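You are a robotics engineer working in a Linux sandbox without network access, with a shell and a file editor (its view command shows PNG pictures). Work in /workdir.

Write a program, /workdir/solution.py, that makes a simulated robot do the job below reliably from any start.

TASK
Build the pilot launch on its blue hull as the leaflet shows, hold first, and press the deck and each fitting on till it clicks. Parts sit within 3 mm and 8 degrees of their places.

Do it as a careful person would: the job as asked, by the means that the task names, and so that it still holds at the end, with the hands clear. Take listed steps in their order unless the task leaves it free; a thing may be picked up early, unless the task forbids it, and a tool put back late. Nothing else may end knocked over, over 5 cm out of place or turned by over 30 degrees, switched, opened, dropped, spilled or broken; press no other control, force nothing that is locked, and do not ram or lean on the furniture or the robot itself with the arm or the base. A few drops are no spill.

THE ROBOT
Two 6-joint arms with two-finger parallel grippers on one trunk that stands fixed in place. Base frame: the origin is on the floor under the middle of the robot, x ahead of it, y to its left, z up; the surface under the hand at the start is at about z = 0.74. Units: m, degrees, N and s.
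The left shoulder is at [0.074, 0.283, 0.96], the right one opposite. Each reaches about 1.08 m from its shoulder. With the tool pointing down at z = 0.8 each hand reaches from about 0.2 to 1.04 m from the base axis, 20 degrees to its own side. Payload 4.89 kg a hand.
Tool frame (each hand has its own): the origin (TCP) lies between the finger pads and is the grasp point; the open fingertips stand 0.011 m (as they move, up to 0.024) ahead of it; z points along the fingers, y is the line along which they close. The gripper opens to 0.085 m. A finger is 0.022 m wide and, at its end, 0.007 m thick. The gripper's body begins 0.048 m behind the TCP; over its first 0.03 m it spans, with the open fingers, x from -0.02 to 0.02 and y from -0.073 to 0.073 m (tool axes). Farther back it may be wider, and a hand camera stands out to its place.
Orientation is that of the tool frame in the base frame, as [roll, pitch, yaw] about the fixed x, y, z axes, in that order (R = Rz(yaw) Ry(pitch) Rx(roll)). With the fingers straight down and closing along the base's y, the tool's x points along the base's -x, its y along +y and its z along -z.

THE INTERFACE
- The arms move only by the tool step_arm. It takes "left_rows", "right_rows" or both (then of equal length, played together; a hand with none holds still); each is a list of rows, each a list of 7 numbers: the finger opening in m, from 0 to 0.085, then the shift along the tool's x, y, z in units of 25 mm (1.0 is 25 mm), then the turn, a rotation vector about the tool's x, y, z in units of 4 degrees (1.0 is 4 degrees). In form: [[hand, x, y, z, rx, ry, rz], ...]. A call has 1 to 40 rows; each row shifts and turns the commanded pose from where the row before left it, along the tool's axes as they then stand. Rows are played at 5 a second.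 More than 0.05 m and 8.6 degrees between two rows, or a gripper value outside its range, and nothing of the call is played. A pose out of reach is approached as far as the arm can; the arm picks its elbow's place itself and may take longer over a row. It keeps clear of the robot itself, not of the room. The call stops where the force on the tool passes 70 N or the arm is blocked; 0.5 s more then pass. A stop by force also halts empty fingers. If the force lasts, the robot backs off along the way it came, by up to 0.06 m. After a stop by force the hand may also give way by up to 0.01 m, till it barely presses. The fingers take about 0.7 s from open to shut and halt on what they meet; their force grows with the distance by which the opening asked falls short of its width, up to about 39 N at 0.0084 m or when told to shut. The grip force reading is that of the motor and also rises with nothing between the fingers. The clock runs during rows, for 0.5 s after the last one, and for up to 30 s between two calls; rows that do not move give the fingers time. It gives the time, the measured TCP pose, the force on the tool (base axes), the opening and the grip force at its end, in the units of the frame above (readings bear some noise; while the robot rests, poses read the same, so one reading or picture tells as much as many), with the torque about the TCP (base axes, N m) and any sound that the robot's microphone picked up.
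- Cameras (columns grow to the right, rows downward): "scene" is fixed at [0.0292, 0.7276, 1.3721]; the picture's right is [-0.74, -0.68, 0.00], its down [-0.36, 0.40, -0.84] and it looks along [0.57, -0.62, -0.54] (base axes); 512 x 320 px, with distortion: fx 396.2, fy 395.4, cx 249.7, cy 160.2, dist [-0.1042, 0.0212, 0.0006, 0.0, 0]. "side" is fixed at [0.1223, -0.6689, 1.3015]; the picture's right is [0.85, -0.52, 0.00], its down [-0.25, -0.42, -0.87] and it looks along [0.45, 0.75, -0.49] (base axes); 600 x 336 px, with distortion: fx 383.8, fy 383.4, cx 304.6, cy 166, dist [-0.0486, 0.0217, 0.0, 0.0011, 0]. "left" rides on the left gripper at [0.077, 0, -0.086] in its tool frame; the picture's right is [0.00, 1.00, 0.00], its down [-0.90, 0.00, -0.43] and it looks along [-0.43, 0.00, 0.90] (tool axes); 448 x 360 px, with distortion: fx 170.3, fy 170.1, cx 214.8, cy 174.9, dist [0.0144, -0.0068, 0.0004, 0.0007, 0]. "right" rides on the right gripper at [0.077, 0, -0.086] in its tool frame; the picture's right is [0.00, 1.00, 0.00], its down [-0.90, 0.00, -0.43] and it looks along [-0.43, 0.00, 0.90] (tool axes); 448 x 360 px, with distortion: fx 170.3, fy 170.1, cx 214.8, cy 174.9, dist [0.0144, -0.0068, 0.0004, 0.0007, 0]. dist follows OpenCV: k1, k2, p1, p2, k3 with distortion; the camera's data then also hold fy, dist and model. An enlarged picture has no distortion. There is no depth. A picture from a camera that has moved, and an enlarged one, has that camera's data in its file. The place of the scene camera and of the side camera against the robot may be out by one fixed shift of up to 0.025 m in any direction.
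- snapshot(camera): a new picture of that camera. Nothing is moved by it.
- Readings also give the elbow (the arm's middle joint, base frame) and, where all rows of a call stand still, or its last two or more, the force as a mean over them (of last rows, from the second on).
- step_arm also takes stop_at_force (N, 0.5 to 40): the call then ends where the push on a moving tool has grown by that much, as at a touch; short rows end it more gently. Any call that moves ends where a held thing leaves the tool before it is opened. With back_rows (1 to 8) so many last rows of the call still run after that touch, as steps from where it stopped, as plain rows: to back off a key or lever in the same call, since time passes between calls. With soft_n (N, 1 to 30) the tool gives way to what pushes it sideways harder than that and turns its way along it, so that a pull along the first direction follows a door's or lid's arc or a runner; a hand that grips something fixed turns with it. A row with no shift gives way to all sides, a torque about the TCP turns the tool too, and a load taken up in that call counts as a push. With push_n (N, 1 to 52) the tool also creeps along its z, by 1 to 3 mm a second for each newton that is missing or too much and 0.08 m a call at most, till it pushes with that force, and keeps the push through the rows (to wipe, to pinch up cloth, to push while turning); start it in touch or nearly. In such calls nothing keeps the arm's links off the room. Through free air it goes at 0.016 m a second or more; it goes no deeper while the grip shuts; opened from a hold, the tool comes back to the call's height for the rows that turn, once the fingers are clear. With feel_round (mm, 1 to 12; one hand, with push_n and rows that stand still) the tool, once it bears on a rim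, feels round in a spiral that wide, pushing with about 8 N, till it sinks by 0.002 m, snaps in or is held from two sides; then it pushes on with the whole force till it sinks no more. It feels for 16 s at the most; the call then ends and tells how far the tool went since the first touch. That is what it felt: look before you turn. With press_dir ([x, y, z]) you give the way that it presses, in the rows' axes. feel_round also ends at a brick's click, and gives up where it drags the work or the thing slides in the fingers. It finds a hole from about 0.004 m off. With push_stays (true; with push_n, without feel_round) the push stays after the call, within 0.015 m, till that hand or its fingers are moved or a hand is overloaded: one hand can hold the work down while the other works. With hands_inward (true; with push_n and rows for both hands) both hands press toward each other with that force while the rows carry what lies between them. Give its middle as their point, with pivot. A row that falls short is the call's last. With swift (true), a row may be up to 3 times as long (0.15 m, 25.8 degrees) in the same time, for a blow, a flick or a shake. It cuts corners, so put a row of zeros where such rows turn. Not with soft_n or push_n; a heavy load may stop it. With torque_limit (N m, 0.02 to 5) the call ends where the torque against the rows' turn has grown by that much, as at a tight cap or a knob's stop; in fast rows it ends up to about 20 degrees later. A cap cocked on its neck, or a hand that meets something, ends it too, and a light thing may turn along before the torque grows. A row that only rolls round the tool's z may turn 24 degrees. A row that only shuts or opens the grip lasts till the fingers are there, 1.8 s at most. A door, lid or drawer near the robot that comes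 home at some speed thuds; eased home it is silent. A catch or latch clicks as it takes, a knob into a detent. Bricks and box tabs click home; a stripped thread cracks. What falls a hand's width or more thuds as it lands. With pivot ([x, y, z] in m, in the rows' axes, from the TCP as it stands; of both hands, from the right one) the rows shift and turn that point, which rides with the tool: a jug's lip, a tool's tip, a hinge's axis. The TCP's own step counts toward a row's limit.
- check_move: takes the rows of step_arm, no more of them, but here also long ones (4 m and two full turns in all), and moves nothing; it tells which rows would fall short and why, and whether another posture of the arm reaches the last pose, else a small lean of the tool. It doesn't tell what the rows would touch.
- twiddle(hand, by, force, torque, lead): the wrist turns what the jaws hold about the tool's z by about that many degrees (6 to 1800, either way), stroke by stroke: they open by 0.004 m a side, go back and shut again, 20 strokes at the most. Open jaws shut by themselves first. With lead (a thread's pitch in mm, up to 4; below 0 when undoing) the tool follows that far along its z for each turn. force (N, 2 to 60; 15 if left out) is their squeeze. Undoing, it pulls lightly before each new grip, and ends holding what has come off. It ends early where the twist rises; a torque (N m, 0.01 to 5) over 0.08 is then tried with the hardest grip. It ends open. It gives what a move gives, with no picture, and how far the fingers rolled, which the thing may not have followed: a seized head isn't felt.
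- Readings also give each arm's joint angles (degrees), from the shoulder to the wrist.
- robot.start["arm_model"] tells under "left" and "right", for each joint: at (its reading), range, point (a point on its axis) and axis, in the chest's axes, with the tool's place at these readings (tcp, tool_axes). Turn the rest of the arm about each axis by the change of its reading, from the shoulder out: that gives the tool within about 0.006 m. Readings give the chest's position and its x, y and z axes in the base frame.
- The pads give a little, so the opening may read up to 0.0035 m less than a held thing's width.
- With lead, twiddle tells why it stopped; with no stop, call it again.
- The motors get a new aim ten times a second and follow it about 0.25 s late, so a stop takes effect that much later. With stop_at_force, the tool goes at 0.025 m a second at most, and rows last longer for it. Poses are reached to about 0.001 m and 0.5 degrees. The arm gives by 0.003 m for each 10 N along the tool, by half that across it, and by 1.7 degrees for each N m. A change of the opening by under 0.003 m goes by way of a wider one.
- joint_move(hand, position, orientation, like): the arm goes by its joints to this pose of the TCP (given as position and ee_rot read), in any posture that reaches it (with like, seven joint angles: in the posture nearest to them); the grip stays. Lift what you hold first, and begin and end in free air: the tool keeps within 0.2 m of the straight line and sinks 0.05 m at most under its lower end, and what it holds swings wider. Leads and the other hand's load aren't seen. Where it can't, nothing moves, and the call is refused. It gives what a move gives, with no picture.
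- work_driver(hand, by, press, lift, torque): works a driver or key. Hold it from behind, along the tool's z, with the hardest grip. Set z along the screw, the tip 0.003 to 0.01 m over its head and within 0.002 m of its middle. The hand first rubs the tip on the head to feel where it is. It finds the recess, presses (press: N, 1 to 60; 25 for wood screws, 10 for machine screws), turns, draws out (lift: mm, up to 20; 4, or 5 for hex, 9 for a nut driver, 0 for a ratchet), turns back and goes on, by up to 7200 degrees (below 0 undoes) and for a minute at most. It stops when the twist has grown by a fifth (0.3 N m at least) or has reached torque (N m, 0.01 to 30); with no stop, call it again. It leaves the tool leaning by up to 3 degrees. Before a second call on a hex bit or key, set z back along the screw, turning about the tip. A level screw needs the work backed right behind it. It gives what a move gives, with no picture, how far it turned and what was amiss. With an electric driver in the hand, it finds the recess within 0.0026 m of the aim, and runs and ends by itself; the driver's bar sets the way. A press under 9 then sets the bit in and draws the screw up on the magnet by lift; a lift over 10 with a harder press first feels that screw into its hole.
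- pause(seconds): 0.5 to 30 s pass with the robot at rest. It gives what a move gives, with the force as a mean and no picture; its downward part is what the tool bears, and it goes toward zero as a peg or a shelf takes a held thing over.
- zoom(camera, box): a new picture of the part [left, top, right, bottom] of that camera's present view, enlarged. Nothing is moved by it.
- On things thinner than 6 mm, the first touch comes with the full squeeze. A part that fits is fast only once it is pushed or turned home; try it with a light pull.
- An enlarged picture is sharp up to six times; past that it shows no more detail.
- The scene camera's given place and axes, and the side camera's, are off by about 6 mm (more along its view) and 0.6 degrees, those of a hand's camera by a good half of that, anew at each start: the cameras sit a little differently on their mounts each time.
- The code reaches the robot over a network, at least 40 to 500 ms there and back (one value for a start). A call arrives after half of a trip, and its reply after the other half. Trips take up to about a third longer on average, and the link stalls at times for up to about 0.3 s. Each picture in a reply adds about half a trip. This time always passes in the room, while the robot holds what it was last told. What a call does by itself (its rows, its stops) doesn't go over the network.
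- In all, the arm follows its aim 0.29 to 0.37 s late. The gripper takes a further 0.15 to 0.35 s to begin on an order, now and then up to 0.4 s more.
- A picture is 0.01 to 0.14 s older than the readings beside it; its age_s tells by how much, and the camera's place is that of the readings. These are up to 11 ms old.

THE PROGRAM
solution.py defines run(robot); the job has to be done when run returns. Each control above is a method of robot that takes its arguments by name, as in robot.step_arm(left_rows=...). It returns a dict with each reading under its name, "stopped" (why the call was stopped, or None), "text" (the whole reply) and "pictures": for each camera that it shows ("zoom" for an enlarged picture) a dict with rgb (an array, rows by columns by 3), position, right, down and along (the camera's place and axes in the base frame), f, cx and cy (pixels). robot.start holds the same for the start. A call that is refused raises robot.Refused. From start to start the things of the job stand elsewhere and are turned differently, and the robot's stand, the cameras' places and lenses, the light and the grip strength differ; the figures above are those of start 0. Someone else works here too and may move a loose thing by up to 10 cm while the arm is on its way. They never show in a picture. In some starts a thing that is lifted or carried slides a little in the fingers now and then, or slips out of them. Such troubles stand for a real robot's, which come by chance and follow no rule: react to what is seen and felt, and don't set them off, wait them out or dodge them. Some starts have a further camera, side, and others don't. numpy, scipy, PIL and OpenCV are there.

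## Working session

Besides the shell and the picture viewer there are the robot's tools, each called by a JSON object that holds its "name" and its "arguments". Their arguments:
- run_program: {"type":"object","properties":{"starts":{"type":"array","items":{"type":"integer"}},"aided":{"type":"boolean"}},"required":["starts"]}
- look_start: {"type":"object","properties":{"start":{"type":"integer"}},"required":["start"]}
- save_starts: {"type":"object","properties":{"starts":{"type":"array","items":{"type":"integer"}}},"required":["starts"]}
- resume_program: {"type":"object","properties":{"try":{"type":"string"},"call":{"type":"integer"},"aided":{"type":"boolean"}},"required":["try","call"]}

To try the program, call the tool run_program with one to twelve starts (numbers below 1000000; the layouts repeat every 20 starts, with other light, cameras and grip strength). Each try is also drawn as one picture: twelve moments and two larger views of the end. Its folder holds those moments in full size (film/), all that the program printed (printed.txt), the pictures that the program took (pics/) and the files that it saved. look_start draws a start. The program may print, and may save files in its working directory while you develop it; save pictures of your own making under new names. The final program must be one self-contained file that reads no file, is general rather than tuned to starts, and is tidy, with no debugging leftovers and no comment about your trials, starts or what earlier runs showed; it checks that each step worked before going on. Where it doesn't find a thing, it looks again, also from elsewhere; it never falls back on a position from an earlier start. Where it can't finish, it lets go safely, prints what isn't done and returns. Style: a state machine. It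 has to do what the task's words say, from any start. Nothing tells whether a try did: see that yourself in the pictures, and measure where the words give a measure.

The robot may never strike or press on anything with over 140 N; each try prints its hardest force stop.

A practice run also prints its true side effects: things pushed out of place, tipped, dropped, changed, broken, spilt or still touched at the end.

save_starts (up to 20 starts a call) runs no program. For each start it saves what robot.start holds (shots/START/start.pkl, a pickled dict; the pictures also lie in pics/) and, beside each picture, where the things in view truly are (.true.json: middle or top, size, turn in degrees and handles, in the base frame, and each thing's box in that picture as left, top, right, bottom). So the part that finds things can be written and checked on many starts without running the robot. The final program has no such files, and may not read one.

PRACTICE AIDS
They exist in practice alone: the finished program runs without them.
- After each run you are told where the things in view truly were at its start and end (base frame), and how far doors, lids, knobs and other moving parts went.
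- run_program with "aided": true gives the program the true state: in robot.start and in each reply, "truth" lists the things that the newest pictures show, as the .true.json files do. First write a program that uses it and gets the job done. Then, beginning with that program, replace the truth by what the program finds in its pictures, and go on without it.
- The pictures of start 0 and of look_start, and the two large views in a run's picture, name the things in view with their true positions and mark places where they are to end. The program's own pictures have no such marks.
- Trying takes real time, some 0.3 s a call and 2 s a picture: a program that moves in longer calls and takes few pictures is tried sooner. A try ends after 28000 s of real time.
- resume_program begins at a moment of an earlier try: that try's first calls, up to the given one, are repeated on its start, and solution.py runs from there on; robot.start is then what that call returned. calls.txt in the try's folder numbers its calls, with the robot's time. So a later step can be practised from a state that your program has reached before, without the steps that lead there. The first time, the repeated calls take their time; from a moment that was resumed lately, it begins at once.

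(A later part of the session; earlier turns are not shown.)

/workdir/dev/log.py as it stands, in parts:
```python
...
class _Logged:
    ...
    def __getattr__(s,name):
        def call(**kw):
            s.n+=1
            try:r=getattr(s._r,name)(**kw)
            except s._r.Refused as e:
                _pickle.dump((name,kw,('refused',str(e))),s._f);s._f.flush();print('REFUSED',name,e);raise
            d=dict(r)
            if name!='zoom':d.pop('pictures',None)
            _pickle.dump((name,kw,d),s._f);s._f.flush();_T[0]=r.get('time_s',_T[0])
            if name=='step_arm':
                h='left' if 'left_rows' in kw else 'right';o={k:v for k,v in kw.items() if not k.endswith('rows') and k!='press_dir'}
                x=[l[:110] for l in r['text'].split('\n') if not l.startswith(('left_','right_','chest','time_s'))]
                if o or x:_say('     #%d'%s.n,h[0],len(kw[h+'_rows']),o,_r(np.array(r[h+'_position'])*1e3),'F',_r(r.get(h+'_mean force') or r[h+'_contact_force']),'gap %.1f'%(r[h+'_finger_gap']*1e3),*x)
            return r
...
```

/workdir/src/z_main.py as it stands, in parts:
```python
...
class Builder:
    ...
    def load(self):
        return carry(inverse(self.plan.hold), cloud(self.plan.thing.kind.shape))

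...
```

{"name": "run_program", "arguments": {"starts": [0,15,7]}}

```text
start 0: the program ran to its end; ended at 846 s after 504 calls; force stops 0; side effects: none; picture: runs/012_start0/film.png
truly, at the start (base frame, m): steering servo middle [0.71, 0.348, 0.753], turned 55.0 degrees; launch motor middle [0.505, 0.391, 0.75], turned 17.0 degrees; launch battery middle [0.779, 0.429, 0.75], turned 20.0 degrees; trim weight middle [0.374, 0.089, 0.748], turned -43.0 degrees; main deck middle [0.457, 0.182, 0.758], turned -87.0 degrees; deck bollard middle [0.758, 0.128, 0.75], turned 122.0 degrees; deck bollard middle [0.382, 0.314, 0.75], turned -32.0 degrees; deck bollard middle [0.722, 0.226, 0.75], turned 5.0 degrees; deck bollard middle [0.583, 0.399, 0.75], turned -102.0 degrees; towing post middle [0.818, -0.26, 0.753], turned -165.0 degrees; anchor winch middle [0.386, -0.239, 0.753], turned -45.0 degrees; launch cabin middle [0.486, 0.013, 0.756], turned 116.0 degrees; life raft middle [0.727, 0.051, 0.753], turned -96.0 degrees; mushroom vent middle [0.425, -0.081, 0.75], turned -154.0 degrees; smoke stack middle [0.488, -0.145, 0.757], turned -118.0 degrees; wheelhouse middle [0.75, -0.17, 0.756], turned -105.0 degrees
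truly, at the end (base frame, m): steering servo middle [0.61, 0.172, 0.789], turned -90.0 degrees; launch motor middle [0.61, 0.128, 0.786], turned -90.0 degrees; launch battery middle [0.61, 0.066, 0.786], turned -90.0 degrees; trim weight middle [0.609, 0.017, 0.784], turned -90.0 degrees; main deck middle [0.61, 0.095, 0.829], turned -90.0 degrees; deck bollard middle [0.645, -0.03, 0.82], turned 62.0 degrees; deck bollard middle [0.645, 0.242, 0.82], turned -32.0 degrees; deck bollard middle [0.575, -0.03, 0.82], turned -55.0 degrees; deck bollard middle [0.575, 0.242, 0.82], turned -117.0 degrees; towing post middle [0.61, 0.222, 0.823], turned -75.0 degrees; anchor winch middle [0.61, -0.057, 0.823], turned 90.0 degrees; launch cabin middle [0.61, 0.055, 0.837], turned -89.0 degrees; life raft middle [0.609, 0.179, 0.833], turned 91.0 degrees; mushroom vent middle [0.609, 0.086, 0.857], turned -110.0 degrees; smoke stack middle [0.609, 0.135, 0.857], turned -103.0 degrees; wheelhouse middle [0.61, 0.043, 0.863], turned 90.0 degrees
The pilot launch is built.
sim 846 s, cpu 17 s

start 15: the program ran to its end; ended at 923 s after 569 calls; force stops 0; side effects: none; picture: runs/012_start15/film.png
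truly, at the start (base frame, m): steering servo middle [0.569, 0.431, 0.753], turned 59.0 degrees; launch motor middle [0.45, 0.25, 0.75], turned -14.0 degrees; launch battery middle [0.41, 0.412, 0.75], turned 34.0 degrees; trim weight middle [0.5, 0.376, 0.748], turned -53.0 degrees; main deck middle [0.474, 0.085, 0.758], turned -98.0 degrees; deck bollard middle [0.558, 0.327, 0.75], turned 128.0 degrees; deck bollard middle [0.591, 0.377, 0.75], turned -26.0 degrees; deck bollard middle [0.363, 0.321, 0.75], turned -167.0 degrees; deck bollard middle [0.548, 0.371, 0.75], turned 27.0 degrees; towing post middle [0.713, -0.253, 0.753], turned 82.0 degrees; anchor winch middle [0.785, -0.335, 0.753], turned 144.0 degrees; launch cabin middle [0.508, -0.237, 0.756], turned 0.0 degrees; life raft middle [0.478, -0.083, 0.753], turned -53.0 degrees; mushroom vent middle [0.792, -0.157, 0.75], turned 173.0 degrees; smoke stack middle [0.75, -0.163, 0.757], turned 68.0 degrees; wheelhouse middle [0.655, -0.319, 0.756], turned -54.0 degrees
truly, at the end (base frame, m): steering servo middle [0.61, 0.122, 0.789], turned -90.0 degrees; launch motor middle [0.609, 0.078, 0.786], turned -89.0 degrees; launch battery middle [0.61, 0.016, 0.786], turned -90.0 degrees; trim weight middle [0.609, -0.033, 0.784], turned -90.0 degrees; main deck middle [0.61, 0.045, 0.829], turned -90.0 degrees; deck bollard middle [0.575, -0.08, 0.82], turned 37.0 degrees; deck bollard middle [0.574, 0.192, 0.82], turned -114.0 degrees; deck bollard middle [0.645, -0.08, 0.82], turned 103.0 degrees; deck bollard middle [0.644, 0.192, 0.82], turned -18.0 degrees; towing post middle [0.609, 0.172, 0.823], turned 141.0 degrees; anchor winch middle [0.61, -0.107, 0.823], turned -90.0 degrees;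 launch cabin middle [0.61, 0.005, 0.837], turned -90.0 degrees; life raft middle [0.61, 0.129, 0.833], turned -90.0 degrees; mushroom vent middle [0.61, 0.036, 0.857], turned -171.0 degrees; smoke stack middle [0.61, 0.085, 0.857], turned 98.0 degrees; wheelhouse middle [0.61, -0.008, 0.863], turned -90.0 degrees
The pilot launch is built.
sim 923 s, cpu 17 s

start 7: the program ran to its end; ended at 215 s after 139 calls; force stops 0; side effects: pl ballast is still touched; picture: runs/012_start7/film.png
truly, at the start (base frame, m): steering servo middle [0.632, 0.502, 0.753], turned -43.0 degrees; launch motor middle [0.542, 0.583, 0.75], turned -96.0 degrees; launch battery middle [0.578, 0.437, 0.75], turned 176.0 degrees; trim weight middle [0.917, 0.166, 0.748], turned -9.0 degrees; main deck middle [0.63, 0.202, 0.758], turned 89.0 degrees; deck bollard middle [0.658, 0.331, 0.75], turned -48.0 degrees; deck bollard middle [0.773, 0.473, 0.75], turned 134.0 degrees; deck bollard middle [0.667, 0.447, 0.75], turned -143.0 degrees; deck bollard middle [0.657, 0.409, 0.75], turned -129.0 degrees; towing post middle [0.828, -0.142, 0.753], turned 25.0 degrees; anchor winch middle [0.866, 0.158, 0.753], turned 24.0 degrees; launch cabin middle [0.591, 0.02, 0.756], turned -93.0 degrees; life raft middle [0.917, -0.194, 0.753], turned -35.0 degrees; mushroom vent middle [0.595, -0.092, 0.75], turned 175.0 degrees; smoke stack middle [0.596, -0.193, 0.757], turned -88.0 degrees; wheelhouse middle [0.897, -0.01, 0.756], turned 97.0 degrees
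truly, at the end (base frame, m): steering servo middle [0.632, 0.502, 0.753], turned -43.0 degrees; launch motor middle [0.542, 0.583, 0.75], turned -96.0 degrees; launch battery middle [0.578, 0.437, 0.75], turned 176.0 degrees; trim weight middle [0.445, 0.616, 1.053], turned 0.0 degrees; main deck middle [0.63, 0.202, 0.758], turned 89.0 degrees; deck bollard middle [0.658, 0.331, 0.75], turned -48.0 degrees; deck bollard middle [0.773, 0.473, 0.75], turned 134.0 degrees; deck bollard middle [0.667, 0.447, 0.75], turned -143.0 degrees; deck bollard middle [0.657, 0.409, 0.75], turned -129.0 degrees; towing post middle [0.828, -0.142, 0.753], turned 25.0 degrees; anchor winch middle [0.866, 0.158, 0.753], turned 24.0 degrees; launch cabin middle [0.591, 0.02, 0.756], turned -93.0 degrees; life raft middle [0.917, -0.194, 0.753], turned -35.0 degrees; mushroom vent middle [0.595, -0.092, 0.75], turned 175.0 degrees; smoke stack middle [0.596, -0.193, 0.757], turned -88.0 degrees; wheelhouse middle [0.897, -0.01, 0.756], turned 97.0 degrees
Not done, as the trim weight wouldn't go in place: trim weight, battery, motor, servo, deck, bollard, bollard, bollard, bollard, winch, towing post, life raft, cabin, smoke stack, vent, wheelhouse, roof, radar dome, mast
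sim 215 s, cpu 9 s
```

```bash
cd /workdir; cut -c1-210 runs/012_start7/events.txt | head -70
```

```text
0s #0 find_hull 
0s #0 calibrate 
     #1 r 21 {} [459.4 -619.8 1080.6] F [-0.1 -0.5 0.2] gap 85.0 right joints allow a turn about the tool's z of: [220.0, -130.0]
     #2 l 10 {} [777.2 131.8 1003.1] F [0.8 -0.6 0.2] gap 85.3 left joints allow a turn about the tool's z of: [180.0, -160.0]
     #5 l 13 {} [749.5 114.9 964.4] F [-0.3 -0.2 0.1] gap 85.3 left joints allow a turn about the tool's z of: [90.0, -250.0]
     #8 l 14 {} [665.7 131.5 935.7] F [-0.2 -0.2 0.1] gap 85.3 left joints allow a turn about the tool's z of: [190.0, -160.0]
     #11 l 8 {} [793.8 142.2 893.8] F [-0.8 -0.1 0.6] gap 85.3 left joints allow a turn about the tool's z of: [180.0, -160.0]
     #14 l 14 {} [750.2 148.3 984.6] F [-0.1 0.1 0.0] gap 85.3 left joints allow a turn about the tool's z of: [270.0, -70.0]
     #17 l 7 {} [882.4 258.5 1054.4] F [-0.1 0.2 0.7] gap 85.3 left joints allow a turn about the tool's z of: [260.0, -80.0]
     #23 l 9 {} [610.5 249.3 1053.9] F [-0.7 0.2 -0.4] gap 85.3 left joints allow a turn about the tool's z of: [260.0, -80.0]
     #29 l 8 {} [610.4 487.9 1054.5] F [0.2 0.7 0.0] gap 85.3 left joints allow a turn about the tool's z of: [240.0, -100.0]
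     #35 l 9 {} [894.7 486.6 1054.7] F [0.1 -0.2 0.5] gap 85.3 left joints allow a turn about the tool's z of: [250.0, -90.0]
     #41 l 15 {} [459.6 620.0 1080.7] F [-1.0 0.5 0.1] gap 85.3 left joints allow a turn about the tool's z of: [130.0, -220.0]
     #42 r 19 {} [777.1 53.0 1004.0] F [0.1 0.6 0.5] gap 85.0 right joints allow a turn about the tool's z of: [150.0, -200.0]
     #45 r 13 {} [749.6 69.0 963.3] F [0.0 0.0 0.1] gap 85.0 right joints allow a turn about the tool's z of: [230.0, -110.0]
     #48 r 14 {} [666.5 52.1 934.1] F [0.0 -0.0 0.1] gap 85.0 right joints allow a turn about the tool's z of: [140.0, -200.0]
     #51 r 8 {} [763.3 -32.1 892.0] F [-0.4 -0.1 0.6] gap 85.0 right joints allow a turn about the tool's z of: [150.0, -190.0]
     #54 r 14 {} [749.4 35.7 983.1] F [-0.3 -0.0 0.4] gap 85.0 right joints allow a turn about the tool's z of: [60.0, -290.0]
     #57 r 7 {} [841.8 -135.6 1053.9] F [-0.2 -0.5 0.3] gap 85.0 right joints allow a turn about the tool's z of: [70.0, -270.0]
     #63 r 8 {} [610.3 -63.9 1053.3] F [-0.6 -0.0 0.1] gap 85.0 right joints allow a turn about the tool's z of: [60.0, -280.0]
     #69 r 8 {} [610.8 -306.9 1053.7] F [-0.2 -0.4 -0.4] gap 85.0 right joints allow a turn about the tool's z of: [80.0, -260.0]
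     #75 r 9 {} [888.5 -309.8 1053.5] F [0.1 0.2 0.8] gap 85.0 right joints allow a turn about the tool's z of: [80.0, -260.0]
     #81 r 16 {} [459.2 -620.3 1080.7] F [-0.7 -0.3 -0.2] gap 85.0 right joints allow a turn about the tool's z of: [220.0, -130.0]
     hull [0.7600 0.0949 0.7402] -90.13 met 0.85
69s #81 choose 
69s #81 approach trim weight left at [0.917 0.165 0.748] like 0.90 cost 4.0 lean 10 grip 0/0 final True
     #82 l 23 {} [906.0 167.0 847.2] F [-0.2 0.0 0.2] gap 44.2 left joints allow a turn about the tool's z of: [170.0, -170.0]
     fit_standing trim weight d [1.45 0.32 -0.26] [0.7 -0.0 3.7] met 0.19
     pinpoint like 0.55 moved 3.9 mm 17 deg
82s #83 choose 
82s #83 approach trim weight left at [0.921 0.166 0.748] like 0.55 cost 4.0 lean 10 grip 0/0 final True
     #84 l 9 {} [909.1 164.1 847.1] F [-0.1 0.0 -0.2] gap 44.2 left joints allow a turn about the tool's z of: [190.0, -150.0]
     fit_standing trim weight d [1.07 -0.17 -0.19] [0.2 0.0 1.3] met 0.17
     pinpoint like 0.55 moved 0.4 mm 0 deg
84s #85 grasp 
     #86 l 5 {} [918.1 165.4 792.4] F [-0.1 -0.2 -0.2] gap 44.2 left joints allow a turn about the tool's z of: [190.0, -150.0]
     #87 l 6 {'stop_at_force': 5} [917.9 165.5 772.9] F [0.4 0.2 0.0] gap 44.2 left joints allow a turn about the tool's z of: [190.0, -150.0]
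     #88 l 3 {} [918.1 164.5 772.1] F [0.1 0.0 0.3] gap 44.2 left joints allow a turn about the tool's z of: [190.0, -150.0]
     #89 l 3 {} [917.1 165.2 772.1] F [-0.1 -0.0 -0.1] gap 44.2 left joints allow a turn about the tool's z of: [190.0, -150.0]
     fit_standing trim weight d [4.13 0.60 -0.74] [3.4 0.0 18.9] met 0.70
     #91 l 2 {} [917.1 165.1 772.1] F [-0.1 0.0 0.0] gap 38.1 left joints allow a turn about the tool's z of: [190.0, -150.0]
     #92 l 2 {} [917.1 165.1 772.2] F [0.1 -0.3 0.0] gap 43.6 left joints allow a turn about the tool's z of: [190.0, -150.0]
94s #92 choose 
94s #92 approach trim weight left at [0.917 0.165 0.748] like 0.55 cost 4.0 lean 10 grip 0/0 final True
     #93 l 9 {} [904.9 167.3 847.1] F [0.1 0.1 0.4] gap 43.6 left joints allow a turn about the tool's z of: [170.0, -170.0]
     fit_standing trim weight d [1.09 0.03 -0.19] [0.6 -0.0 3.4] met 0.18
     pinpoint like 0.56 moved 4.9 mm 19 deg
97s #94 choose 
97s #94 approach trim weight left at [0.922 0.166 0.748] like 0.56 cost 4.0 lean 10 grip 0/0 final True
     #95 l 9 {} [909.3 164.3 846.1] F [0.1 0.2 -0.1] gap 43.6 left joints allow a turn about the tool's z of: [190.0, -150.0]
     fit_standing trim weight d [-0.58 0.82 0.10] [-1.7 -0.0 -9.4] met 0.21
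     pinpoint like 0.57 moved 4.0 mm 148 deg
99s #96 choose 
99s #96 approach trim weight left at [0.918 0.164 0.748] like 0.57 cost 4.0 lean 10 grip 0/0 final True
     #97 l 10 {} [907.5 169.0 845.9] F [-0.0 -0.3 0.2] gap 43.6 left joints allow a turn about the tool's z of: [160.0, -190.0]
     fit_standing trim weight d [-1.99 0.60 0.34] [-0.5 -0.0 -3.2] met 0.33
     pinpoint like 0.54 moved 7.4 mm 14 deg
102s #98 grasp 
     #99 l 5 {} [922.8 163.9 791.8] F [0.1 0.0 -0.3] gap 43.6 left joints allow a turn about the tool's z of: [170.0, -170.0]
     #100 l 5 {'stop_at_force': 5} [921.7 164.7 771.7] F [-0.1 0.2 0.0] gap 43.6 left joints allow a turn about the tool's z of: [170.0, -170.0]
     #101 l 3 {} [922.6 164.7 771.9] F [-0.1 0.1 -0.2] gap 43.6 left joints allow a turn about the tool's z of: [170.0, -170.0]
     fit_standing trim weight d [-4.94 -0.39 0.87] [0.3 0.0 1.8] met 0.32
     #103 l 2 {} [922.6 164.4 772.0] F [-0.1 0.2 0.2] gap 33.9 left joints allow a turn about the tool's z of: [170.0, -170.0]
108s #103 carry_over 
     #104 l 17 {} [759.4 25.3 865.1] F [-0.2 -0.2 -0.8] gap 33.9 left joints allow a turn about the tool's z of: [100.0, -240.0]
     fit_held trim weight d [0.37 0.03 -1.00] [-0.1 9.5 -0.1] met 0.54
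112s #105 insert goal [759.8 25.0 807.4]
     #106 l 3 {} [760.7 24.4 864.9] F [-0.1 0.3 -0.9] gap 33.9 left joints allow a turn about the tool's z of: [100.0, -240.0]
     #107 l 3 {} [759.2 25.2 865.4] F [-0.1 -0.1 -0.5] gap 33.9 left joints allow a turn about the tool's z of: [100.0, -240.0]
     #108 l 11 {'stop_at_force': 5} [759.3 24.7 817.5] F [0.2 -0.9 -1.3] gap 33.9 left joints allow a turn about the tool's z of: [100.0, -240.0]
```

```bash
cd /workdir && cut -c1-150 runs/012_start0/events.txt | sed 's/stopped in row/stop/; s/(left hand): the force on the tool changed.*/touch/; s/(right hand): the force on the tool changed.*/touch/' | grep -v -E "choose|grasp|carry_over|inspect" | head -150
```

```text
0s #0 find_hull 
0s #0 calibrate 
     #1 r 20 {} [459.2 -619.9 1081.3] F [-0.3 -0.5 0.3] gap 85.0 right joints allow a turn about the tool's z of: [220.0, -130.0]
     #2 l 7 {} [628.5 127.7 1003.8] F [0.3 -0.7 0.1] gap 85.1 left joints allow a turn about the tool's z of: [190.0, -160.0]
     #5 l 13 {} [602.3 110.6 964.4] F [-0.1 0.1 0.3] gap 85.1 left joints allow a turn about the tool's z of: [100.0, -240.0]
     #8 l 14 {} [518.1 128.5 935.6] F [-0.1 0.3 -0.0] gap 85.1 left joints allow a turn about the tool's z of: [190.0, -150.0]
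     #11 l 8 {} [644.8 137.5 893.5] F [-0.4 0.1 0.2] gap 85.1 left joints allow a turn about the tool's z of: [180.0, -160.0]
     #14 l 14 {} [602.2 145.2 984.7] F [0.4 -0.2 -0.0] gap 85.1 left joints allow a turn about the tool's z of: [280.0, -70.0]
     #17 l 7 {} [752.0 244.7 1054.2] F [0.5 0.5 0.4] gap 85.1 left joints allow a turn about the tool's z of: [260.0, -80.0]
     #23 l 9 {} [461.2 245.3 1055.3] F [-0.9 -0.1 -0.3] gap 85.1 left joints allow a turn about the tool's z of: [270.0, -80.0]
     #29 l 8 {} [463.3 485.0 1054.6] F [0.1 1.1 -0.3] gap 85.1 left joints allow a turn about the tool's z of: [230.0, -110.0]
     #35 l 9 {} [752.4 484.9 1053.4] F [0.8 -0.2 0.3] gap 85.1 left joints allow a turn about the tool's z of: [240.0, -100.0]
     #41 l 15 {} [460.2 619.3 1080.3] F [-0.7 0.4 0.1] gap 85.1 left joints allow a turn about the tool's z of: [130.0, -220.0]
     #42 r 18 {} [628.9 48.0 1004.2] F [0.2 0.7 0.0] gap 85.0 right joints allow a turn about the tool's z of: [140.0, -200.0]
     #45 r 13 {} [602.5 65.7 964.3] F [-0.0 -0.1 -0.3] gap 85.0 right joints allow a turn about the tool's z of: [230.0, -110.0]
     #48 r 14 {} [517.8 48.4 934.9] F [0.0 -0.1 0.3] gap 85.0 right joints allow a turn about the tool's z of: [130.0, -210.0]
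     #51 r 8 {} [644.9 38.9 892.7] F [-0.4 -0.1 0.2] gap 85.0 right joints allow a turn about the tool's z of: [150.0, -190.0]
     #54 r 14 {} [602.7 32.0 984.1] F [0.1 -0.2 0.3] gap 85.0 right joints allow a turn about the tool's z of: [50.0, -290.0]
     #57 r 7 {} [752.7 -69.4 1054.7] F [0.4 -0.1 0.3] gap 85.0 right joints allow a turn about the tool's z of: [60.0, -280.0]
     #63 r 9 {} [461.6 -68.8 1054.1] F [-1.0 0.1 -0.3] gap 85.0 right joints allow a turn about the tool's z of: [50.0, -290.0]
     #69 r 8 {} [462.7 -308.2 1053.6] F [-0.1 -0.8 -0.0] gap 85.0 right joints allow a turn about the tool's z of: [80.0, -260.0]
     #75 r 9 {} [752.2 -307.5 1053.2] F [0.9 0.0 0.0] gap 85.0 right joints allow a turn about the tool's z of: [80.0, -260.0]
     #81 r 15 {} [460.6 -618.9 1080.9] F [-0.8 -0.8 0.2] gap 85.0 right joints allow a turn about the tool's z of: [210.0, -130.0]
     hull [0.6100 0.0949 0.7398] -90.18 met 0.85
69s #81 approach trim weight left at [0.375 0.090 0.748] like 0.88 cost 3.4 lean 0 grip 0/0 final True
     #82 l 21 {} [376.0 89.6 846.9] F [0.4 -0.3 0.0] gap 44.1 left joints allow a turn about the tool's z of: [160.0, -180.0]
     fit_standing trim weight d [0.93 -0.14 0.00] [-0.0 0.0 4.2] met 0.86
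     pinpoint like 0.63 moved 1.3 mm 4 deg
     #84 l 5 {} [374.7 87.9 791.0] F [0.3 -0.1 -0.3] gap 44.1 left joints allow a turn about the tool's z of: [160.0, -180.0]
     #85 l 3 {} [374.6 89.5 791.2] F [-0.1 0.1 -0.1] gap 44.1 left joints allow a turn about the tool's z of: [160.0, -190.0]
     #86 l 6 {'stop_at_force': 5} [375.0 89.4 770.4] F [-0.3 -0.6 0.5] gap 44.1 left joints allow a turn about the tool's z of: [160.0, -190.0]
     #87 l 3 {} [374.3 89.1 770.5] F [0.0 -0.0 0.1] gap 44.1 left joints allow a turn about the tool's z of: [160.0, -190.0]
     fit_standing trim weight d [-0.02 0.11 0.00] [-0.0 0.0 -0.3] met 0.84
     #89 l 2 {} [374.4 89.1 770.5] F [-0.0 -0.1 0.1] gap 33.8 left joints allow a turn about the tool's z of: [160.0, -190.0]
     #90 l 18 {} [609.7 17.8 863.7] F [0.2 -0.1 -0.5] gap 33.8 left joints allow a turn about the tool's z of: [110.0, -240.0]
     fit_held trim weight d [-1.79 -0.03 2.63] [0.2 1.2 -0.5] met 0.86
93s #91 insert goal [609.7 17.2 806.3]
     #92 l 3 {} [610.6 17.0 864.4] F [-0.3 -0.0 -0.9] gap 33.8 left joints allow a turn about the tool's z of: [110.0, -240.0]
     #93 l 3 {} [609.7 17.0 863.5] F [0.3 -0.1 -0.9] gap 33.8 left joints allow a turn about the tool's z of: [110.0, -240.0]
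     #94 l 11 {'stop_at_force': 5} [609.6 17.3 816.1] F [0.3 0.1 -1.0] gap 33.8 left joints allow a turn about the tool's z of: [110.0, -240.0]
     #95 l 15 {'stop_at_force': 3} [609.7 17.1 806.3] F [-0.6 0.1 1.3] gap 33.8 left joints allow a turn about the tool's z of: [110.0, -240.0] stoppe
     #96 l 1 {} [609.6 17.1 806.3] F [0.0 0.1 0.4] gap 33.8 left joints allow a turn about the tool's z of: [110.0, -240.0]
     #97 l 2 {} [609.3 17.4 806.3] F [0.4 -0.1 -0.1] gap 41.0 left joints allow a turn about the tool's z of: [110.0, -240.0]
     #98 l 6 {} [609.1 17.6 842.6] F [0.0 -0.1 0.4] gap 41.0 left joints allow a turn about the tool's z of: [110.0, -240.0]
     #99 l 8 {} [608.9 -25.8 878.0] F [0.2 -0.5 -0.1] gap 41.0 left joints allow a turn about the tool's z of: [110.0, -230.0]
     fit_standing trim weight d [0.39 -0.99 -0.00] [-0.0 -0.0 -0.3] met 0.60
109s #100 approach battery left at [0.777 0.430 0.750] like 0.90 cost 2.7 lean 0 grip 0/0 final True
     #101 l 21 {} [777.5 429.2 846.1] F [0.1 -0.2 -0.1] gap 41.0 left joints allow a turn about the tool's z of: [180.0, -160.0]
     fit_standing battery d [-0.10 0.50 0.00] [-0.0 0.0 -4.4] met 0.36
     pinpoint like 0.61 moved 3.4 mm 3 deg
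     #103 l 5 {} [780.2 428.6 794.9] F [0.1 0.2 -0.4] gap 41.0 left joints allow a turn about the tool's z of: [180.0, -160.0]
     #104 l 6 {'stop_at_force': 5} [780.3 428.8 771.5] F [0.1 -0.3 0.2] gap 41.0 left joints allow a turn about the tool's z of: [180.0, -160.0]
     #105 l 3 {} [780.5 430.3 771.5] F [-0.1 0.1 0.1] gap 41.0 left joints allow a turn about the tool's z of: [180.0, -160.0]
     #106 l 3 {} [780.5 428.6 771.8] F [0.1 -0.0 0.0] gap 41.0 left joints allow a turn about the tool's z of: [180.0, -160.0]
     #107 l 3 {} [779.8 429.6 770.5] F [0.0 0.1 0.2] gap 41.0 left joints allow a turn about the tool's z of: [180.0, -160.0]
     #108 l 3 {} [780.4 430.3 771.6] F [0.1 -0.2 -0.2] gap 41.0 left joints allow a turn about the tool's z of: [180.0, -160.0]
     fit_standing battery d [1.18 0.48 -0.00] [0.0 -0.0 0.9] met 0.53
     #110 l 2 {} [780.4 430.3 771.6] F [-0.1 0.2 0.1] gap 30.0 left joints allow a turn about the tool's z of: [180.0, -160.0]
     #111 l 23 {} [609.8 63.5 847.8] F [0.1 0.1 -0.7] gap 30.0 left joints allow a turn about the tool's z of: [100.0, -240.0]
     fit_held battery d [-0.41 0.19 0.24] [-0.1 2.2 -0.2] met 0.71
130s #112 insert goal [609.9 64.3 807.2]
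     #113 l 3 {} [610.7 64.1 847.4] F [0.0 -0.1 -0.7] gap 30.0 left joints allow a turn about the tool's z of: [100.0, -240.0]
     #114 l 3 {} [610.5 64.1 847.2] F [-0.1 0.2 -0.7] gap 30.0 left joints allow a turn about the tool's z of: [100.0, -240.0]
     #115 l 8 {'stop_at_force': 5} [610.5 64.5 816.7] F [0.1 0.1 -0.4] gap 30.0 left joints allow a turn about the tool's z of: [100.0, -240.0]
     #116 l 3 {} [609.6 63.7 817.3] F [-0.1 0.5 -0.8] gap 30.0 left joints allow a turn about the tool's z of: [100.0, -240.0]
     #117 l 3 {} [610.4 64.5 817.0] F [-0.1 -0.1 -0.9] gap 30.0 left joints allow a turn about the tool's z of: [100.0, -240.0]
     #118 l 3 {} [609.3 64.2 817.2] F [-0.2 0.0 -0.7] gap 30.0 left joints allow a turn about the tool's z of: [100.0, -240.0]
     #119 l 3 {} [609.8 65.2 818.1] F [0.0 -0.0 -0.8] gap 30.0 left joints allow a turn about the tool's z of: [100.0, -240.0]
     #120 l 16 {'stop_at_force': 3} [610.1 64.5 807.7] F [-0.3 0.0 0.5] gap 30.0 left joints allow a turn about the tool's z of: [100.0, -240.0] stopp
     #121 l 1 {} [610.1 64.5 807.7] F [0.1 0.0 0.1] gap 30.0 left joints allow a turn about the tool's z of: [100.0, -240.0]
     #122 l 2 {} [610.1 64.5 807.7] F [-0.1 0.1 0.0] gap 37.4 left joints allow a turn about the tool's z of: [100.0, -240.0]
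     #123 l 6 {} [609.5 64.9 847.8] F [0.1 0.3 0.2] gap 37.4 left joints allow a turn about the tool's z of: [100.0, -240.0]
     #124 l 8 {} [609.8 23.9 879.1] F [0.1 0.0 -0.0] gap 36.8 left joints allow a turn about the tool's z of: [110.0, -240.0]
     fit_standing battery d [1.37 -0.05 -0.00] [-0.0 -0.0 0.5] met 0.64
151s #125 approach motor left at [0.505 0.390 0.750] like 0.69 cost 1.4 lean 0 grip 0/0 final True
     #126 l 21 {} [507.5 391.5 847.3] F [-0.1 -0.1 -0.1] gap 34.3 left joints allow a turn about the tool's z of: [170.0, -170.0]
     fit_standing motor d [-0.12 -0.40 -0.00] [0.0 0.0 -0.9] met 0.47
     fit_standing motor d [0.08 -0.05 0.00] [0.0 0.0 -1.6] met 0.17
     pinpoint like 0.63 moved 1.0 mm 1 deg
     #128 l 5 {} [508.3 391.9 795.7] F [0.2 -0.1 -0.1] gap 34.3 left joints allow a turn about the tool's z of: [170.0, -170.0]
     #129 l 3 {} [509.0 392.6 796.1] F [-0.1 -0.1 -0.2] gap 34.3 left joints allow a turn about the tool's z of: [170.0, -170.0]
     #130 l 6 {'stop_at_force': 5} [509.3 392.6 771.5] F [-0.5 0.4 -0.3] gap 34.3 left joints allow a turn about the tool's z of: [170.0, -170.0]
     fit_standing motor d [0.23 -0.36 0.00] [0.0 0.0 0.2] met 0.53
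     #132 l 2 {} [509.3 392.6 771.6] F [-0.2 0.1 0.2] gap 24.3 left joints allow a turn about the tool's z of: [170.0, -170.0]
     #133 l 21 {} [610.7 124.3 845.2] F [-0.0 -0.1 -0.6] gap 24.3 left joints allow a turn about the tool's z of: [100.0, -250.0]
     fit_held motor d [-2.32 0.32 2.37] [-0.2 -2.1 -0.0] met 0.60
168s #134 insert goal [610.1 123.6 807.6]
     #135 l 7 {'stop_at_force': 5} [610.8 124.5 818.1] F [0.3 -0.9 -0.8] gap 24.3 left joints allow a turn about the tool's z of: [100.0, -250.0]
     #136 l 3 {} [609.9 123.7 816.8] F [-0.1 -0.1 -0.6] gap 24.3 left joints allow a turn about the tool's z of: [100.0, -250.0]
     #137 l 3 {} [610.0 123.8 817.7] F [-0.1 -0.1 -0.4] gap 24.3 left joints allow a turn about the tool's z of: [100.0, -250.0]
     #138 l 16 {'stop_at_force': 3} [610.3 123.5 807.7] F [1.0 -0.2 0.3] gap 24.3 left joints allow a turn about the tool's z of: [100.0, -250.0] stop
     #139 l 1 {} [610.3 123.5 807.8] F [0.0 -0.2 0.2] gap 24.3 left joints allow a turn about the tool's z of: [100.0, -250.0]
     #140 l 2 {} [610.3 123.5 807.8] F [0.0 0.1 -0.2] gap 30.4 left joints allow a turn about the tool's z of: [100.0, -250.0]
     #141 l 6 {} [610.0 123.8 847.4] F [-0.3 0.1 0.0] gap 30.4 left joints allow a turn about the tool's z of: [100.0, -250.0]
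     #142 l 8 {} [610.2 86.2 878.8] F [-0.1 -0.2 0.1] gap 30.4 left joints allow a turn about the tool's z of: [100.0, -240.0]
     fit_standing motor d [-0.44 0.28 -0.00] [-0.0 -0.0 0.3] met 0.53
183s #143 approach servo left at [0.711 0.348 0.753] like 0.86 cost 2.8 lean 10 grip 0/0 final True
     #144 l 25 {} [718.2 357.9 848.6] F [-0.0 -0.0 -0.0] gap 24.0 left joints allow a turn about the tool's z of: [220.0, -120.0]
     fit_standing servo d [-0.58 -0.01 -0.10] [0.4 0.0 -2.5] met 0.90
     pinpoint like 0.87 moved 1.0 mm 5 deg
     #146 l 5 {} [712.6 350.3 805.8] F [0.3 0.0 0.1] gap 24.0 left joints allow a turn about the tool's z of: [220.0, -130.0]
     #147 l 8 {'stop_at_force': 5} [713.0 350.1 773.6] F [-0.6 0.2 -0.3] gap 24.0 left joints allow a turn about the tool's z of: [220.0, -130.0]
     #148 l 3 {} [712.5 350.6 773.6] F [-0.1 0.3 0.1] gap 24.0 left joints allow a turn about the tool's z of: [220.0, -130.0]
     fit_standing servo d [-0.05 0.01 -0.01] [0.0 -0.0 -0.2] met 0.88
     #150 l 2 {} [712.5 350.6 773.6] F [-0.2 -0.0 0.2] gap 13.9 left joints allow a turn about the tool's z of: [220.0, -130.0]
     #151 l 25 {} [610.2 169.3 867.5] F [0.1 -0.1 0.1] gap 13.9 left joints allow a turn about the tool's z of: [100.0, -250.0]
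     fit_held servo d [-0.53 0.21 0.22] [-0.2 0.1 -0.0] met 0.87
202s #152 insert goal [610.2 168.6 809.9]
     #153 l 11 {'stop_at_force': 5} [609.6 170.3 819.7] F [0.0 -0.2 -0.2] gap 13.9 left joints allow a turn about the tool's z of: [100.0, -250.0]
     #154 l 3 {} [610.4 168.1 819.6] F [0.1 -0.3 0.1] gap 13.9 left joints allow a turn about the tool's z of: [100.0, -250.0]
     #155 l 3 {} [610.5 168.2 819.5] F [-0.0 0.0 -0.1] gap 13.9 left joints allow a turn about the tool's z of: [100.0, -250.0]
     #156 l 3 {} [609.8 168.9 820.6] F [-0.0 -0.2 -0.3] gap 13.9 left joints allow a turn about the tool's z of: [100.0, -250.0]
     #157 l 3 {} [610.6 168.0 819.5] F [-0.0 -0.3 0.0] gap 13.9 left joints allow a turn about the tool's z of: [100.0, -250.0]
     #158 l 15 {'stop_at_force': 3} [610.5 168.1 813.1] F [-0.7 -0.6 0.1] gap 13.9 left joints allow a turn about the tool's z of: [100.0, -250.0] sto
     #159 l 8 {'push_n': 8, 'feel_round': 3} [608.2 169.1 809.7] F [-1.6 0.5 7.5] gap 13.9 left joints allow a turn about the tool's z of: [100.0, -25
     #160 l 1 {} [608.2 169.1 812.7] F [1.3 0.3 -0.4] gap 13.9 left joints allow a turn about the tool's z of: [100.0, -240.0]
     #161 l 2 {} [608.2 169.1 812.8] F [0.2 0.1 0.1] gap 21.0 left joints allow a turn about the tool's z of: [100.0, -240.0]
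     #162 l 6 {} [608.1 169.2 860.2] F [0.1 0.0 0.2] gap 21.0 left joints allow a turn about the tool's z of: [100.0, -240.0]
     #163 l 8 {} [610.4 130.0 884.1] F [-0.1 -0.5 0.3] gap 21.0 left joints allow a turn about the tool's z of: [100.0, -250.0]
     fit_standing servo d [0.44 -0.56 0.00] [0.0 -0.0 -0.0] met 0.89
227s #164 approach deck left at [0.457 0.183 0.758] like 0.83 cost 0.5 lean 0 grip 90/-40 final True
     #165 l 18 {} [455.8 223.7 852.5] F [0.1 0.0 -0.2] gap 49.7 left joints allow a turn about the tool's z of: [180.0, -160.0]
     fit_standing deck d [0.45 -0.35 -0.00] [0.0 -0.0 1.9] met 0.62
     fit_standing deck d [0.01 0.15 -0.00] [-0.0 0.0 0.0] met 0.36
     pinpoint like 0.68 moved 0.6 mm 1 deg
     #167 l 4 {} [454.6 222.3 818.2] F [0.4 -0.0 -0.2] gap 49.7 left joints allow a turn about the tool's z of: [180.0, -160.0]
     #168 l 3 {} [454.6 222.2 816.0] F [-0.2 0.1 -0.1] gap 49.7 left joints allow a turn about the tool's z of: [180.0, -160.0]
     #169 l 10 {'stop_at_force': 5} [454.9 222.6 775.2] F [0.2 -0.5 0.5] gap 49.7 left joints allow a turn about the tool's z of: [180.0, -160.0]
     fit_standing deck d [-0.22 -0.01 0.00] [-0.0 -0.0 -0.0] met 0.72
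     #171 l 2 {} [454.8 222.6 775.3] F [-0.1 -0.2 0.3] gap 40.4 left joints allow a turn about the tool's z of: [180.0, -160.0]
     #172 l 17 {} [609.7 134.3 867.7] F [0.3 0.1 -0.9] gap 40.4 left joints allow a turn about the tool's z of: [190.0, -160.0]
     fit_held deck d [-0.51 -0.15 1.98] [-0.1 -4.2 -0.2] met 0.27
244s #173 insert goal [610.0 134.9 845.2]
     #174 l 4 {'stop_at_force': 5} [609.5 134.7 855.5] F [-0.5 1.6 2.2] gap 40.4 left joints allow a turn about the tool's z of: [190.0, -160.0]
     #175 l 3 {} [609.9 135.1 855.4] F [-0.3 -0.1 -0.6] gap 40.4 left joints allow a turn about the tool's z of: [190.0, -160.0]
     #176 l 16 {'stop_at_force': 8} [609.7 135.5 850.7] F [-1.8 0.5 -0.3] gap 40.4 left joints allow a turn about the tool's z of: [190.0, -160.0] hea
     #177 l 1 {} [609.9 135.5 850.8] F [-2.3 1.9 0.0] gap 40.4 left joints allow a turn about the tool's z of: [190.0, -160.0]
     #178 l 2 {} [610.8 135.0 850.8] F [-0.6 0.7 0.1] gap 47.3 left joints allow a turn about the tool's z of: [190.0, -160.0]
     #179 l 7 {} [610.3 134.8 907.0] F [-0.2 0.0 0.4] gap 47.3 left joints allow a turn about the tool's z of: [190.0, -160.0]
     #180 l 8 {} [652.5 94.3 922.4] F [0.3 -0.4 0.2] gap 47.3 left joints allow a turn about the tool's z of: [190.0, -150.0]
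     fit_standing deck d [-0.05 0.45 0.00] [-0.0 -0.0 0.3] met 0.61
257s #181 approach bollard left at [0.585 0.398 0.750] like 0.77 cost 2.5 lean 0 grip 0/0 final True
     #182 l 15 {} [585.2 397.9 843.5] F [-0.0 -0.1 -0.2] gap 25.6 left joints allow a turn about the tool's z of: [170.0, -170.0]
     fit_standing bollard d [-0.02 -0.16 -0.00] [0.0 0.0 0.0] met 0.52
     pinpoint like 0.73 moved 1.8 mm 0 deg
     #184 l 5 {} [583.6 399.6 792.8] F [-0.1 0.1 -0.2] gap 25.6 left joints allow a turn about the tool's z of: [170.0, -170.0]
     #185 l 3 {} [582.9 398.9 791.9] F [-0.1 -0.1 0.2] gap 25.6 left joints allow a turn about the tool's z of: [170.0, -170.0]
     #186 l 6 {'stop_at_force': 5} [583.4 399.4 768.1] F [-0.5 -0.4 0.4] gap 25.6 left joints allow a turn about the tool's z of: [170.0, -170.0]
     fit_standing bollard d [-0.23 0.28 0.00] [-0.0 0.0 0.0] met 0.65
     #188 l 2 {} [583.3 399.4 768.0] F [0.0 -0.1 0.1] gap 15.8 left joints allow a turn about the tool's z of: [170.0, -170.0]
```

View /workdir/runs/012_start15/film.png

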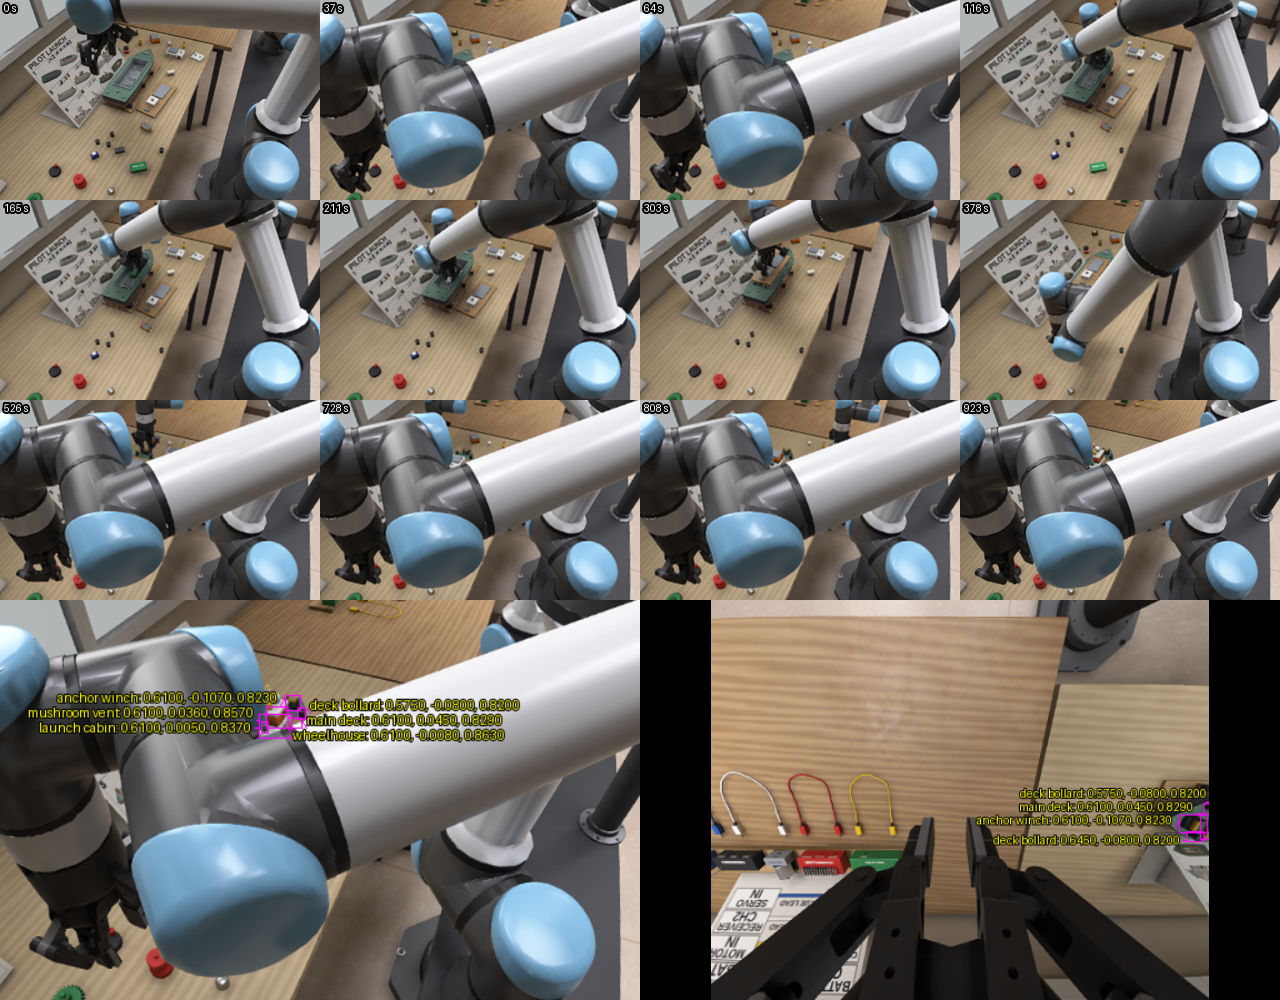

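```bash
cd /workdir && sed -i "s/if not l.startswith(('left_','right_','chest','time_s'))\]/if not l.startswith(('left_','right_','chest','time_s',h+' joints'))]/" dev/log.py && cat > summ.py <<'EOF'
import pickle,sys,re,numpy as np
def calls(d):
    f=open(d+'/log.pkl','rb');out=[]
    while True:
        try:out.append(pickle.load(f))
        except Exception:return out
if __name__=='__main__':
  for d in sys.argv[1:]:
    L=calls(d);print('==',d);line='';goal=None
    for l in open(d+'/events.txt'):
        l=l.rstrip()
        m=re.match(r'(\d+)s #(\d+) (\w+) ?(.*)',l)
        if m:
            st=m[3]
            if st=='approach':
                print(line);a=re.match(r'(.*) (left|right) at .* cost (\S+) lean (\S+) grip (\S+) final (\S+)',m[4]);line='#%s %s %s%s%s%s'%(m[2],a[1][:9],a[2][0],' L'+a[4] if a[4]!='0' else '',' g'+a[5] if a[5]!='0/0' else '','' if a[6]=='True' else ' RELAY');goal=None
            elif st=='insert':goal=np.array(re.findall(r'-?[\d.]+',m[4]),float);line+=' |'
            elif st not in('choose','grasp','carry_over','inspect','calibrate','find_hull'):line+=' <%s>'%st
        elif 'pinpoint' in l:line+=' pin'+l.split()[2]
        elif 'fit_held' in l:line+=' held'+re.sub(r'.* d ','',l).replace('met ','')
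        elif 'fit_standing' in l and st in('grasp','inspect'):line+=' '+st[0]+l.split()[-1]
        elif l.startswith('     #'):
            n=int(l.split()[0][1:]);name,kw,r=L[n];h='left' if 'left_rows' in kw else 'right'
            heard=re.findall(r'heard: (.*)',r['text']);force=r.get(h+'_mean force') or r[h+'_contact_force']
            stop=r['stopped'] or ''
            if 'push_n' in kw or stop or heard:
                dz=' %s'%np.round(np.array(r[h+'_position'])*1e3-goal,1) if goal is not None else ''
                line+=' {%s%s%s%s}'%('feel' if 'feel_round' in kw else 'push' if 'push_n' in kw else 'touch' if 'changed by' in stop else stop[:90],dz,' F%.0f'%force[2] if force[2]>3 else '',' '+','.join(heard).upper() if heard else '')
        elif not l.startswith('     fit_'):line+=' '+l.strip()
    print(line)
EOF
python3 summ.py runs/012_start0 runs/012_start15 | sed 's/  */ /g'
```

```text
== runs/012_start0
 hull [0.6100 0.0949 0.7398] -90.18 met 0.85
#81 trim weig l pin0.63 g0.84 held[-1.79 -0.03 2.63] [0.2 1.2 -0.5] 0.86 | {touch [ 0. -0.1 0. ]} i0.60
#100 battery l pin0.61 g0.53 held[-0.41 0.19 0.24] [-0.1 2.2 -0.2] 0.71 | {touch [0.2 0.2 0.5]} i0.64
#125 motor l pin0.63 g0.53 held[-2.32 0.32 2.37] [-0.2 -2.1 -0.0] 0.60 | {touch [ 0.2 -0.1 0.1]} i0.53
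#143 servo l L10 pin0.87 g0.88 held[-0.53 0.21 0.22] [-0.2 0.1 -0.0] 0.87 | {touch [ 0.3 -0.5 3.2]} {feel [-2. 0.5 -0.2] F7} i0.89
#164 deck l g90/-40 pin0.68 g0.72 held[-0.51 -0.15 1.98] [-0.1 -4.2 -0.2] 0.27 | {touch [-0.3 0.6 5.5] SNAP} i0.61
#181 bollard l pin0.73 g0.65 held[0.64 0.07 -0.50] [-0.1 0.6 -0.0] 0.61 | {touch [0.1 0.5 0.2] SNAP} i0.54
#201 bollard l pin0.72 g0.67 held[0.44 0.11 -0.76] [0.0 0.2 0.0] 0.61 | {touch [0.2 0.3 0.1] SNAP} i0.51
#219 bollard l pin0.65 g0.63 held[0.67 0.18 -1.00] [-0.2 0.7 0.0] 0.66 | {touch [-0.3 -0.1 0. ] SNAP} i0.57
#239 bollard l pin0.78 g0.64 held[0.21 0.12 -0.48] [0.1 0.5 -0.0] 0.67 | {touch [-0.4 -0.2 0.1] SNAP} i0.49
#259 winch r pin0.66 g0.83 held[-0.78 -0.35 3.99] [-0.4 -1.2 0.0] 0.77 | {touch [-0.4 0.6 2.8] SNAP} i0.62
#280 towing po r pin0.70 g0.64 held[-0.38 -0.21 0.58] [-0.1 0.4 0.0] 0.61 | {touch [-0.8 0.3 0.1] SNAP} i0.89
#302 life raft l g90/0 RELAY pin0.65 g0.82 held[-0.28 0.18 0.13] [-0.1 0.4 -0.0] 0.77 <set_down> {touch}
#319 life raft l pin0.63 g0.83 {stopped in row 15 (left hand): the held thing left the tool; the commanded pose is now the} <search>
#333 life raft l pin0.64 g0.84 held[-0.09 0.22 -0.09] [0.4 1.1 0.0] 0.83 | {touch [-0.6 0. -0.1] SNAP, POP} i0.92
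#354 cabin l L10 g0/22 pin0.61 g0.65 held[-0.33 -0.04 0.40] [-0.0 0.2 0.3] 0.76 | {touch [-0.5 -0. 0.4] SNAP, SNAP} { [-0.2 -0.6 0.5] POP} i0.78
#378 smoke sta r pin0.66 g0.91 held[0.33 -0.19 -0.44] [0.0 -0.6 -0.0] 0.76 | {touch [-0.4 0.1 0.6] SNAP, SNAP} i0.88
#396 vent r L10 pin0.85 g0.72 held[-0.20 -0.13 0.77] [-0.3 0.1 -0.0] 0.79 | {touch [-0.1 0.3 0.7] SNAP, POP} i0.83
#417 wheelhous r pin0.59 g0.73 held[-0.34 -0.24 0.18] [-0.3 -0.1 0.1] 0.66 | { [-0.2 0.2 0.2] F6 SNAP} i0.69
#436 roof r pin0.79 g0.63 held[-0.79 -0.25 0.87] [-0.1 -1.1 0.1] 0.60 | {touch [0.1 0. 0.1]} {push [ 0.5 0.4 -0.4] F15 POP, POP} {feel [ 0.4 -0.8 -0.5] F9} { [-1.1 -0.3 26.6] SNAP} held[-0.46 -0.26 1.92] [0.0 -0.2 0.1] 0.61 | {touch [-0.2 0.6 1.5] POP, SNAP} i0.64
#462 radar dom r pin0.78 g0.92 held[0.42 -0.19 -0.13] [0.1 1.3 -0.0] 0.85 | {touch [0.3 0.8 0.8] SNAP} i0.85
#481 mast r pin0.66 g0.64 held[-0.61 -0.21 0.53] [0.3 0.3 0.0] 0.67 | {touch [-0.1 0.7 0. ] SNAP} i0.77 <finish>
== runs/012_start15
 hull [0.6100 0.0449 0.7404] -89.96 met 0.86
#81 trim weig l pin0.67 g0.22 held[2.98 0.04 0.70] [-0.1 1.0 0.0] 0.92 | {touch [ 0.7 -0.3 5.7]} {feel [-1.3 -2.4 0.2] F7} i0.74
#104 battery l pin0.70 g0.58 held[-0.90 0.08 0.35] [-0.1 1.6 -0.3] 0.71 | {touch [0.4 0. 4.4]} {feel [ 1.4 -0.6 0.1] F7} i0.59
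#129 motor l pin0.57 g0.56 held[-0.04 0.35 1.06] [-0.2 0.9 -0.0] 0.70 | {touch [-0.2 -0.8 3.9]} {feel [ 0.4 -2.5 0.3] F7} i0.57
#154 servo l pin0.77 g0.05
#162 servo l pin0.02 <search>
#169 servo l pin0.62 g0.91 held[0.26 -0.03 0.01] [0.2 -0.2 0.0] 0.81 | {touch [0.2 0.9 6.3]} {feel [-0.2 -2.4 0. ] F7} i0.92
#190 deck l g90/-40 pin0.63 g0.67 held[0.43 -0.01 -0.86] [-0.1 0.2 0.3] 0.70 | {touch [-0.3 -1.1 -0.9] SNAP} i0.68
#214 bollard l pin0.72 g0.66 held[1.01 0.14 -1.52] [-0.1 0.6 0.0] 0.64 | {touch [ 1.1 -0.8 -0.7] SNAP} i0.61
#243 bollard l pin0.68 g0.63 held[1.27 0.05 -1.33] [-0.1 0.5 0.0] 0.70 | {touch [ 0.8 -1. -0.3] SNAP} i0.64
#265 bollard l L10 pin0.89 g0.59 held[0.89 -0.03 -0.99] [0.2 0.6 0.0] 0.54 | {touch [ 0.5 -0.9 0. ] SNAP} i0.60
#292 bollard l L10 pin0.83 g0.60 held[0.61 0.10 -1.43] [-0.6 0.0 -0.0] 0.53 | {touch [-0.1 -0.2 -0.4] SNAP} i0.57
#319 winch r pin0.60 g0.76 held[-0.39 0.01 0.08] [0.0 -0.6 -0.2] 0.75 | { [-0.3 -0. -0.7] F7 SNAP} i0.59
#342 towing po r pin0.62 g0.66 held[-0.13 -0.08 -1.10] [-0.1 -0.5 -0.0] 0.55 | { [ 0. -0.2 -1.2] F7 SNAP} i0.90
#368 life raft l pin0.56 g0.92 held[0.08 0.00 -0.25] [-0.1 1.0 -0.0] 0.85 | {touch [-0.3 -0.3 -0.6] SNAP, POP} i0.94
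#397 cabin r pin0.75 g0.70 held[0.28 -0.03 -0.48] [0.2 -0.3 0.0] 0.69 | {touch [-0.3 -0.5 -0.3] SNAP, SNAP} i0.85
#426 smoke sta r pin0.63 g0.85 held[0.65 0.01 -1.51] [0.2 -0.9 0.0] 0.78 | {touch [ 0.1 0.4 -0.9] SNAP, POP} i0.89
#447 vent r pin0.80 g0.79 held[-0.13 0.00 -0.42] [-0.2 -0.3 -0.0] 0.73 | { [ 0.1 -0.1 -0.6] F6 SNAP} i0.82
#475 wheelhous r pin0.61 g0.74 held[0.35 -0.06 -0.59] [-0.0 -0.0 -0.1] 0.70 | {touch [-0.6 -0.7 -0.5] SNAP} i0.73
#498 roof r pin0.84 g0.62 held[-0.68 -0.03 1.15] [0.1 -1.2 0.2] 0.61 | {touch [-0.2 0. 0.1] SNAP, POP, POP} i0.60
#520 radar dom r pin0.78 g0.89 held[0.57 -0.01 -0.65] [0.0 1.0 0.0] 0.87 | {touch [-0.3 0.9 0.4] SNAP, SNAP, SNAP} i0.85
#545 mast r pin0.71 g0.70 held[-0.14 -0.06 0.23] [0.2 0.6 -0.0] 0.67 | {touch [-0.7 1. -0.5] SNAP, POP} i0.78 <finish>
```

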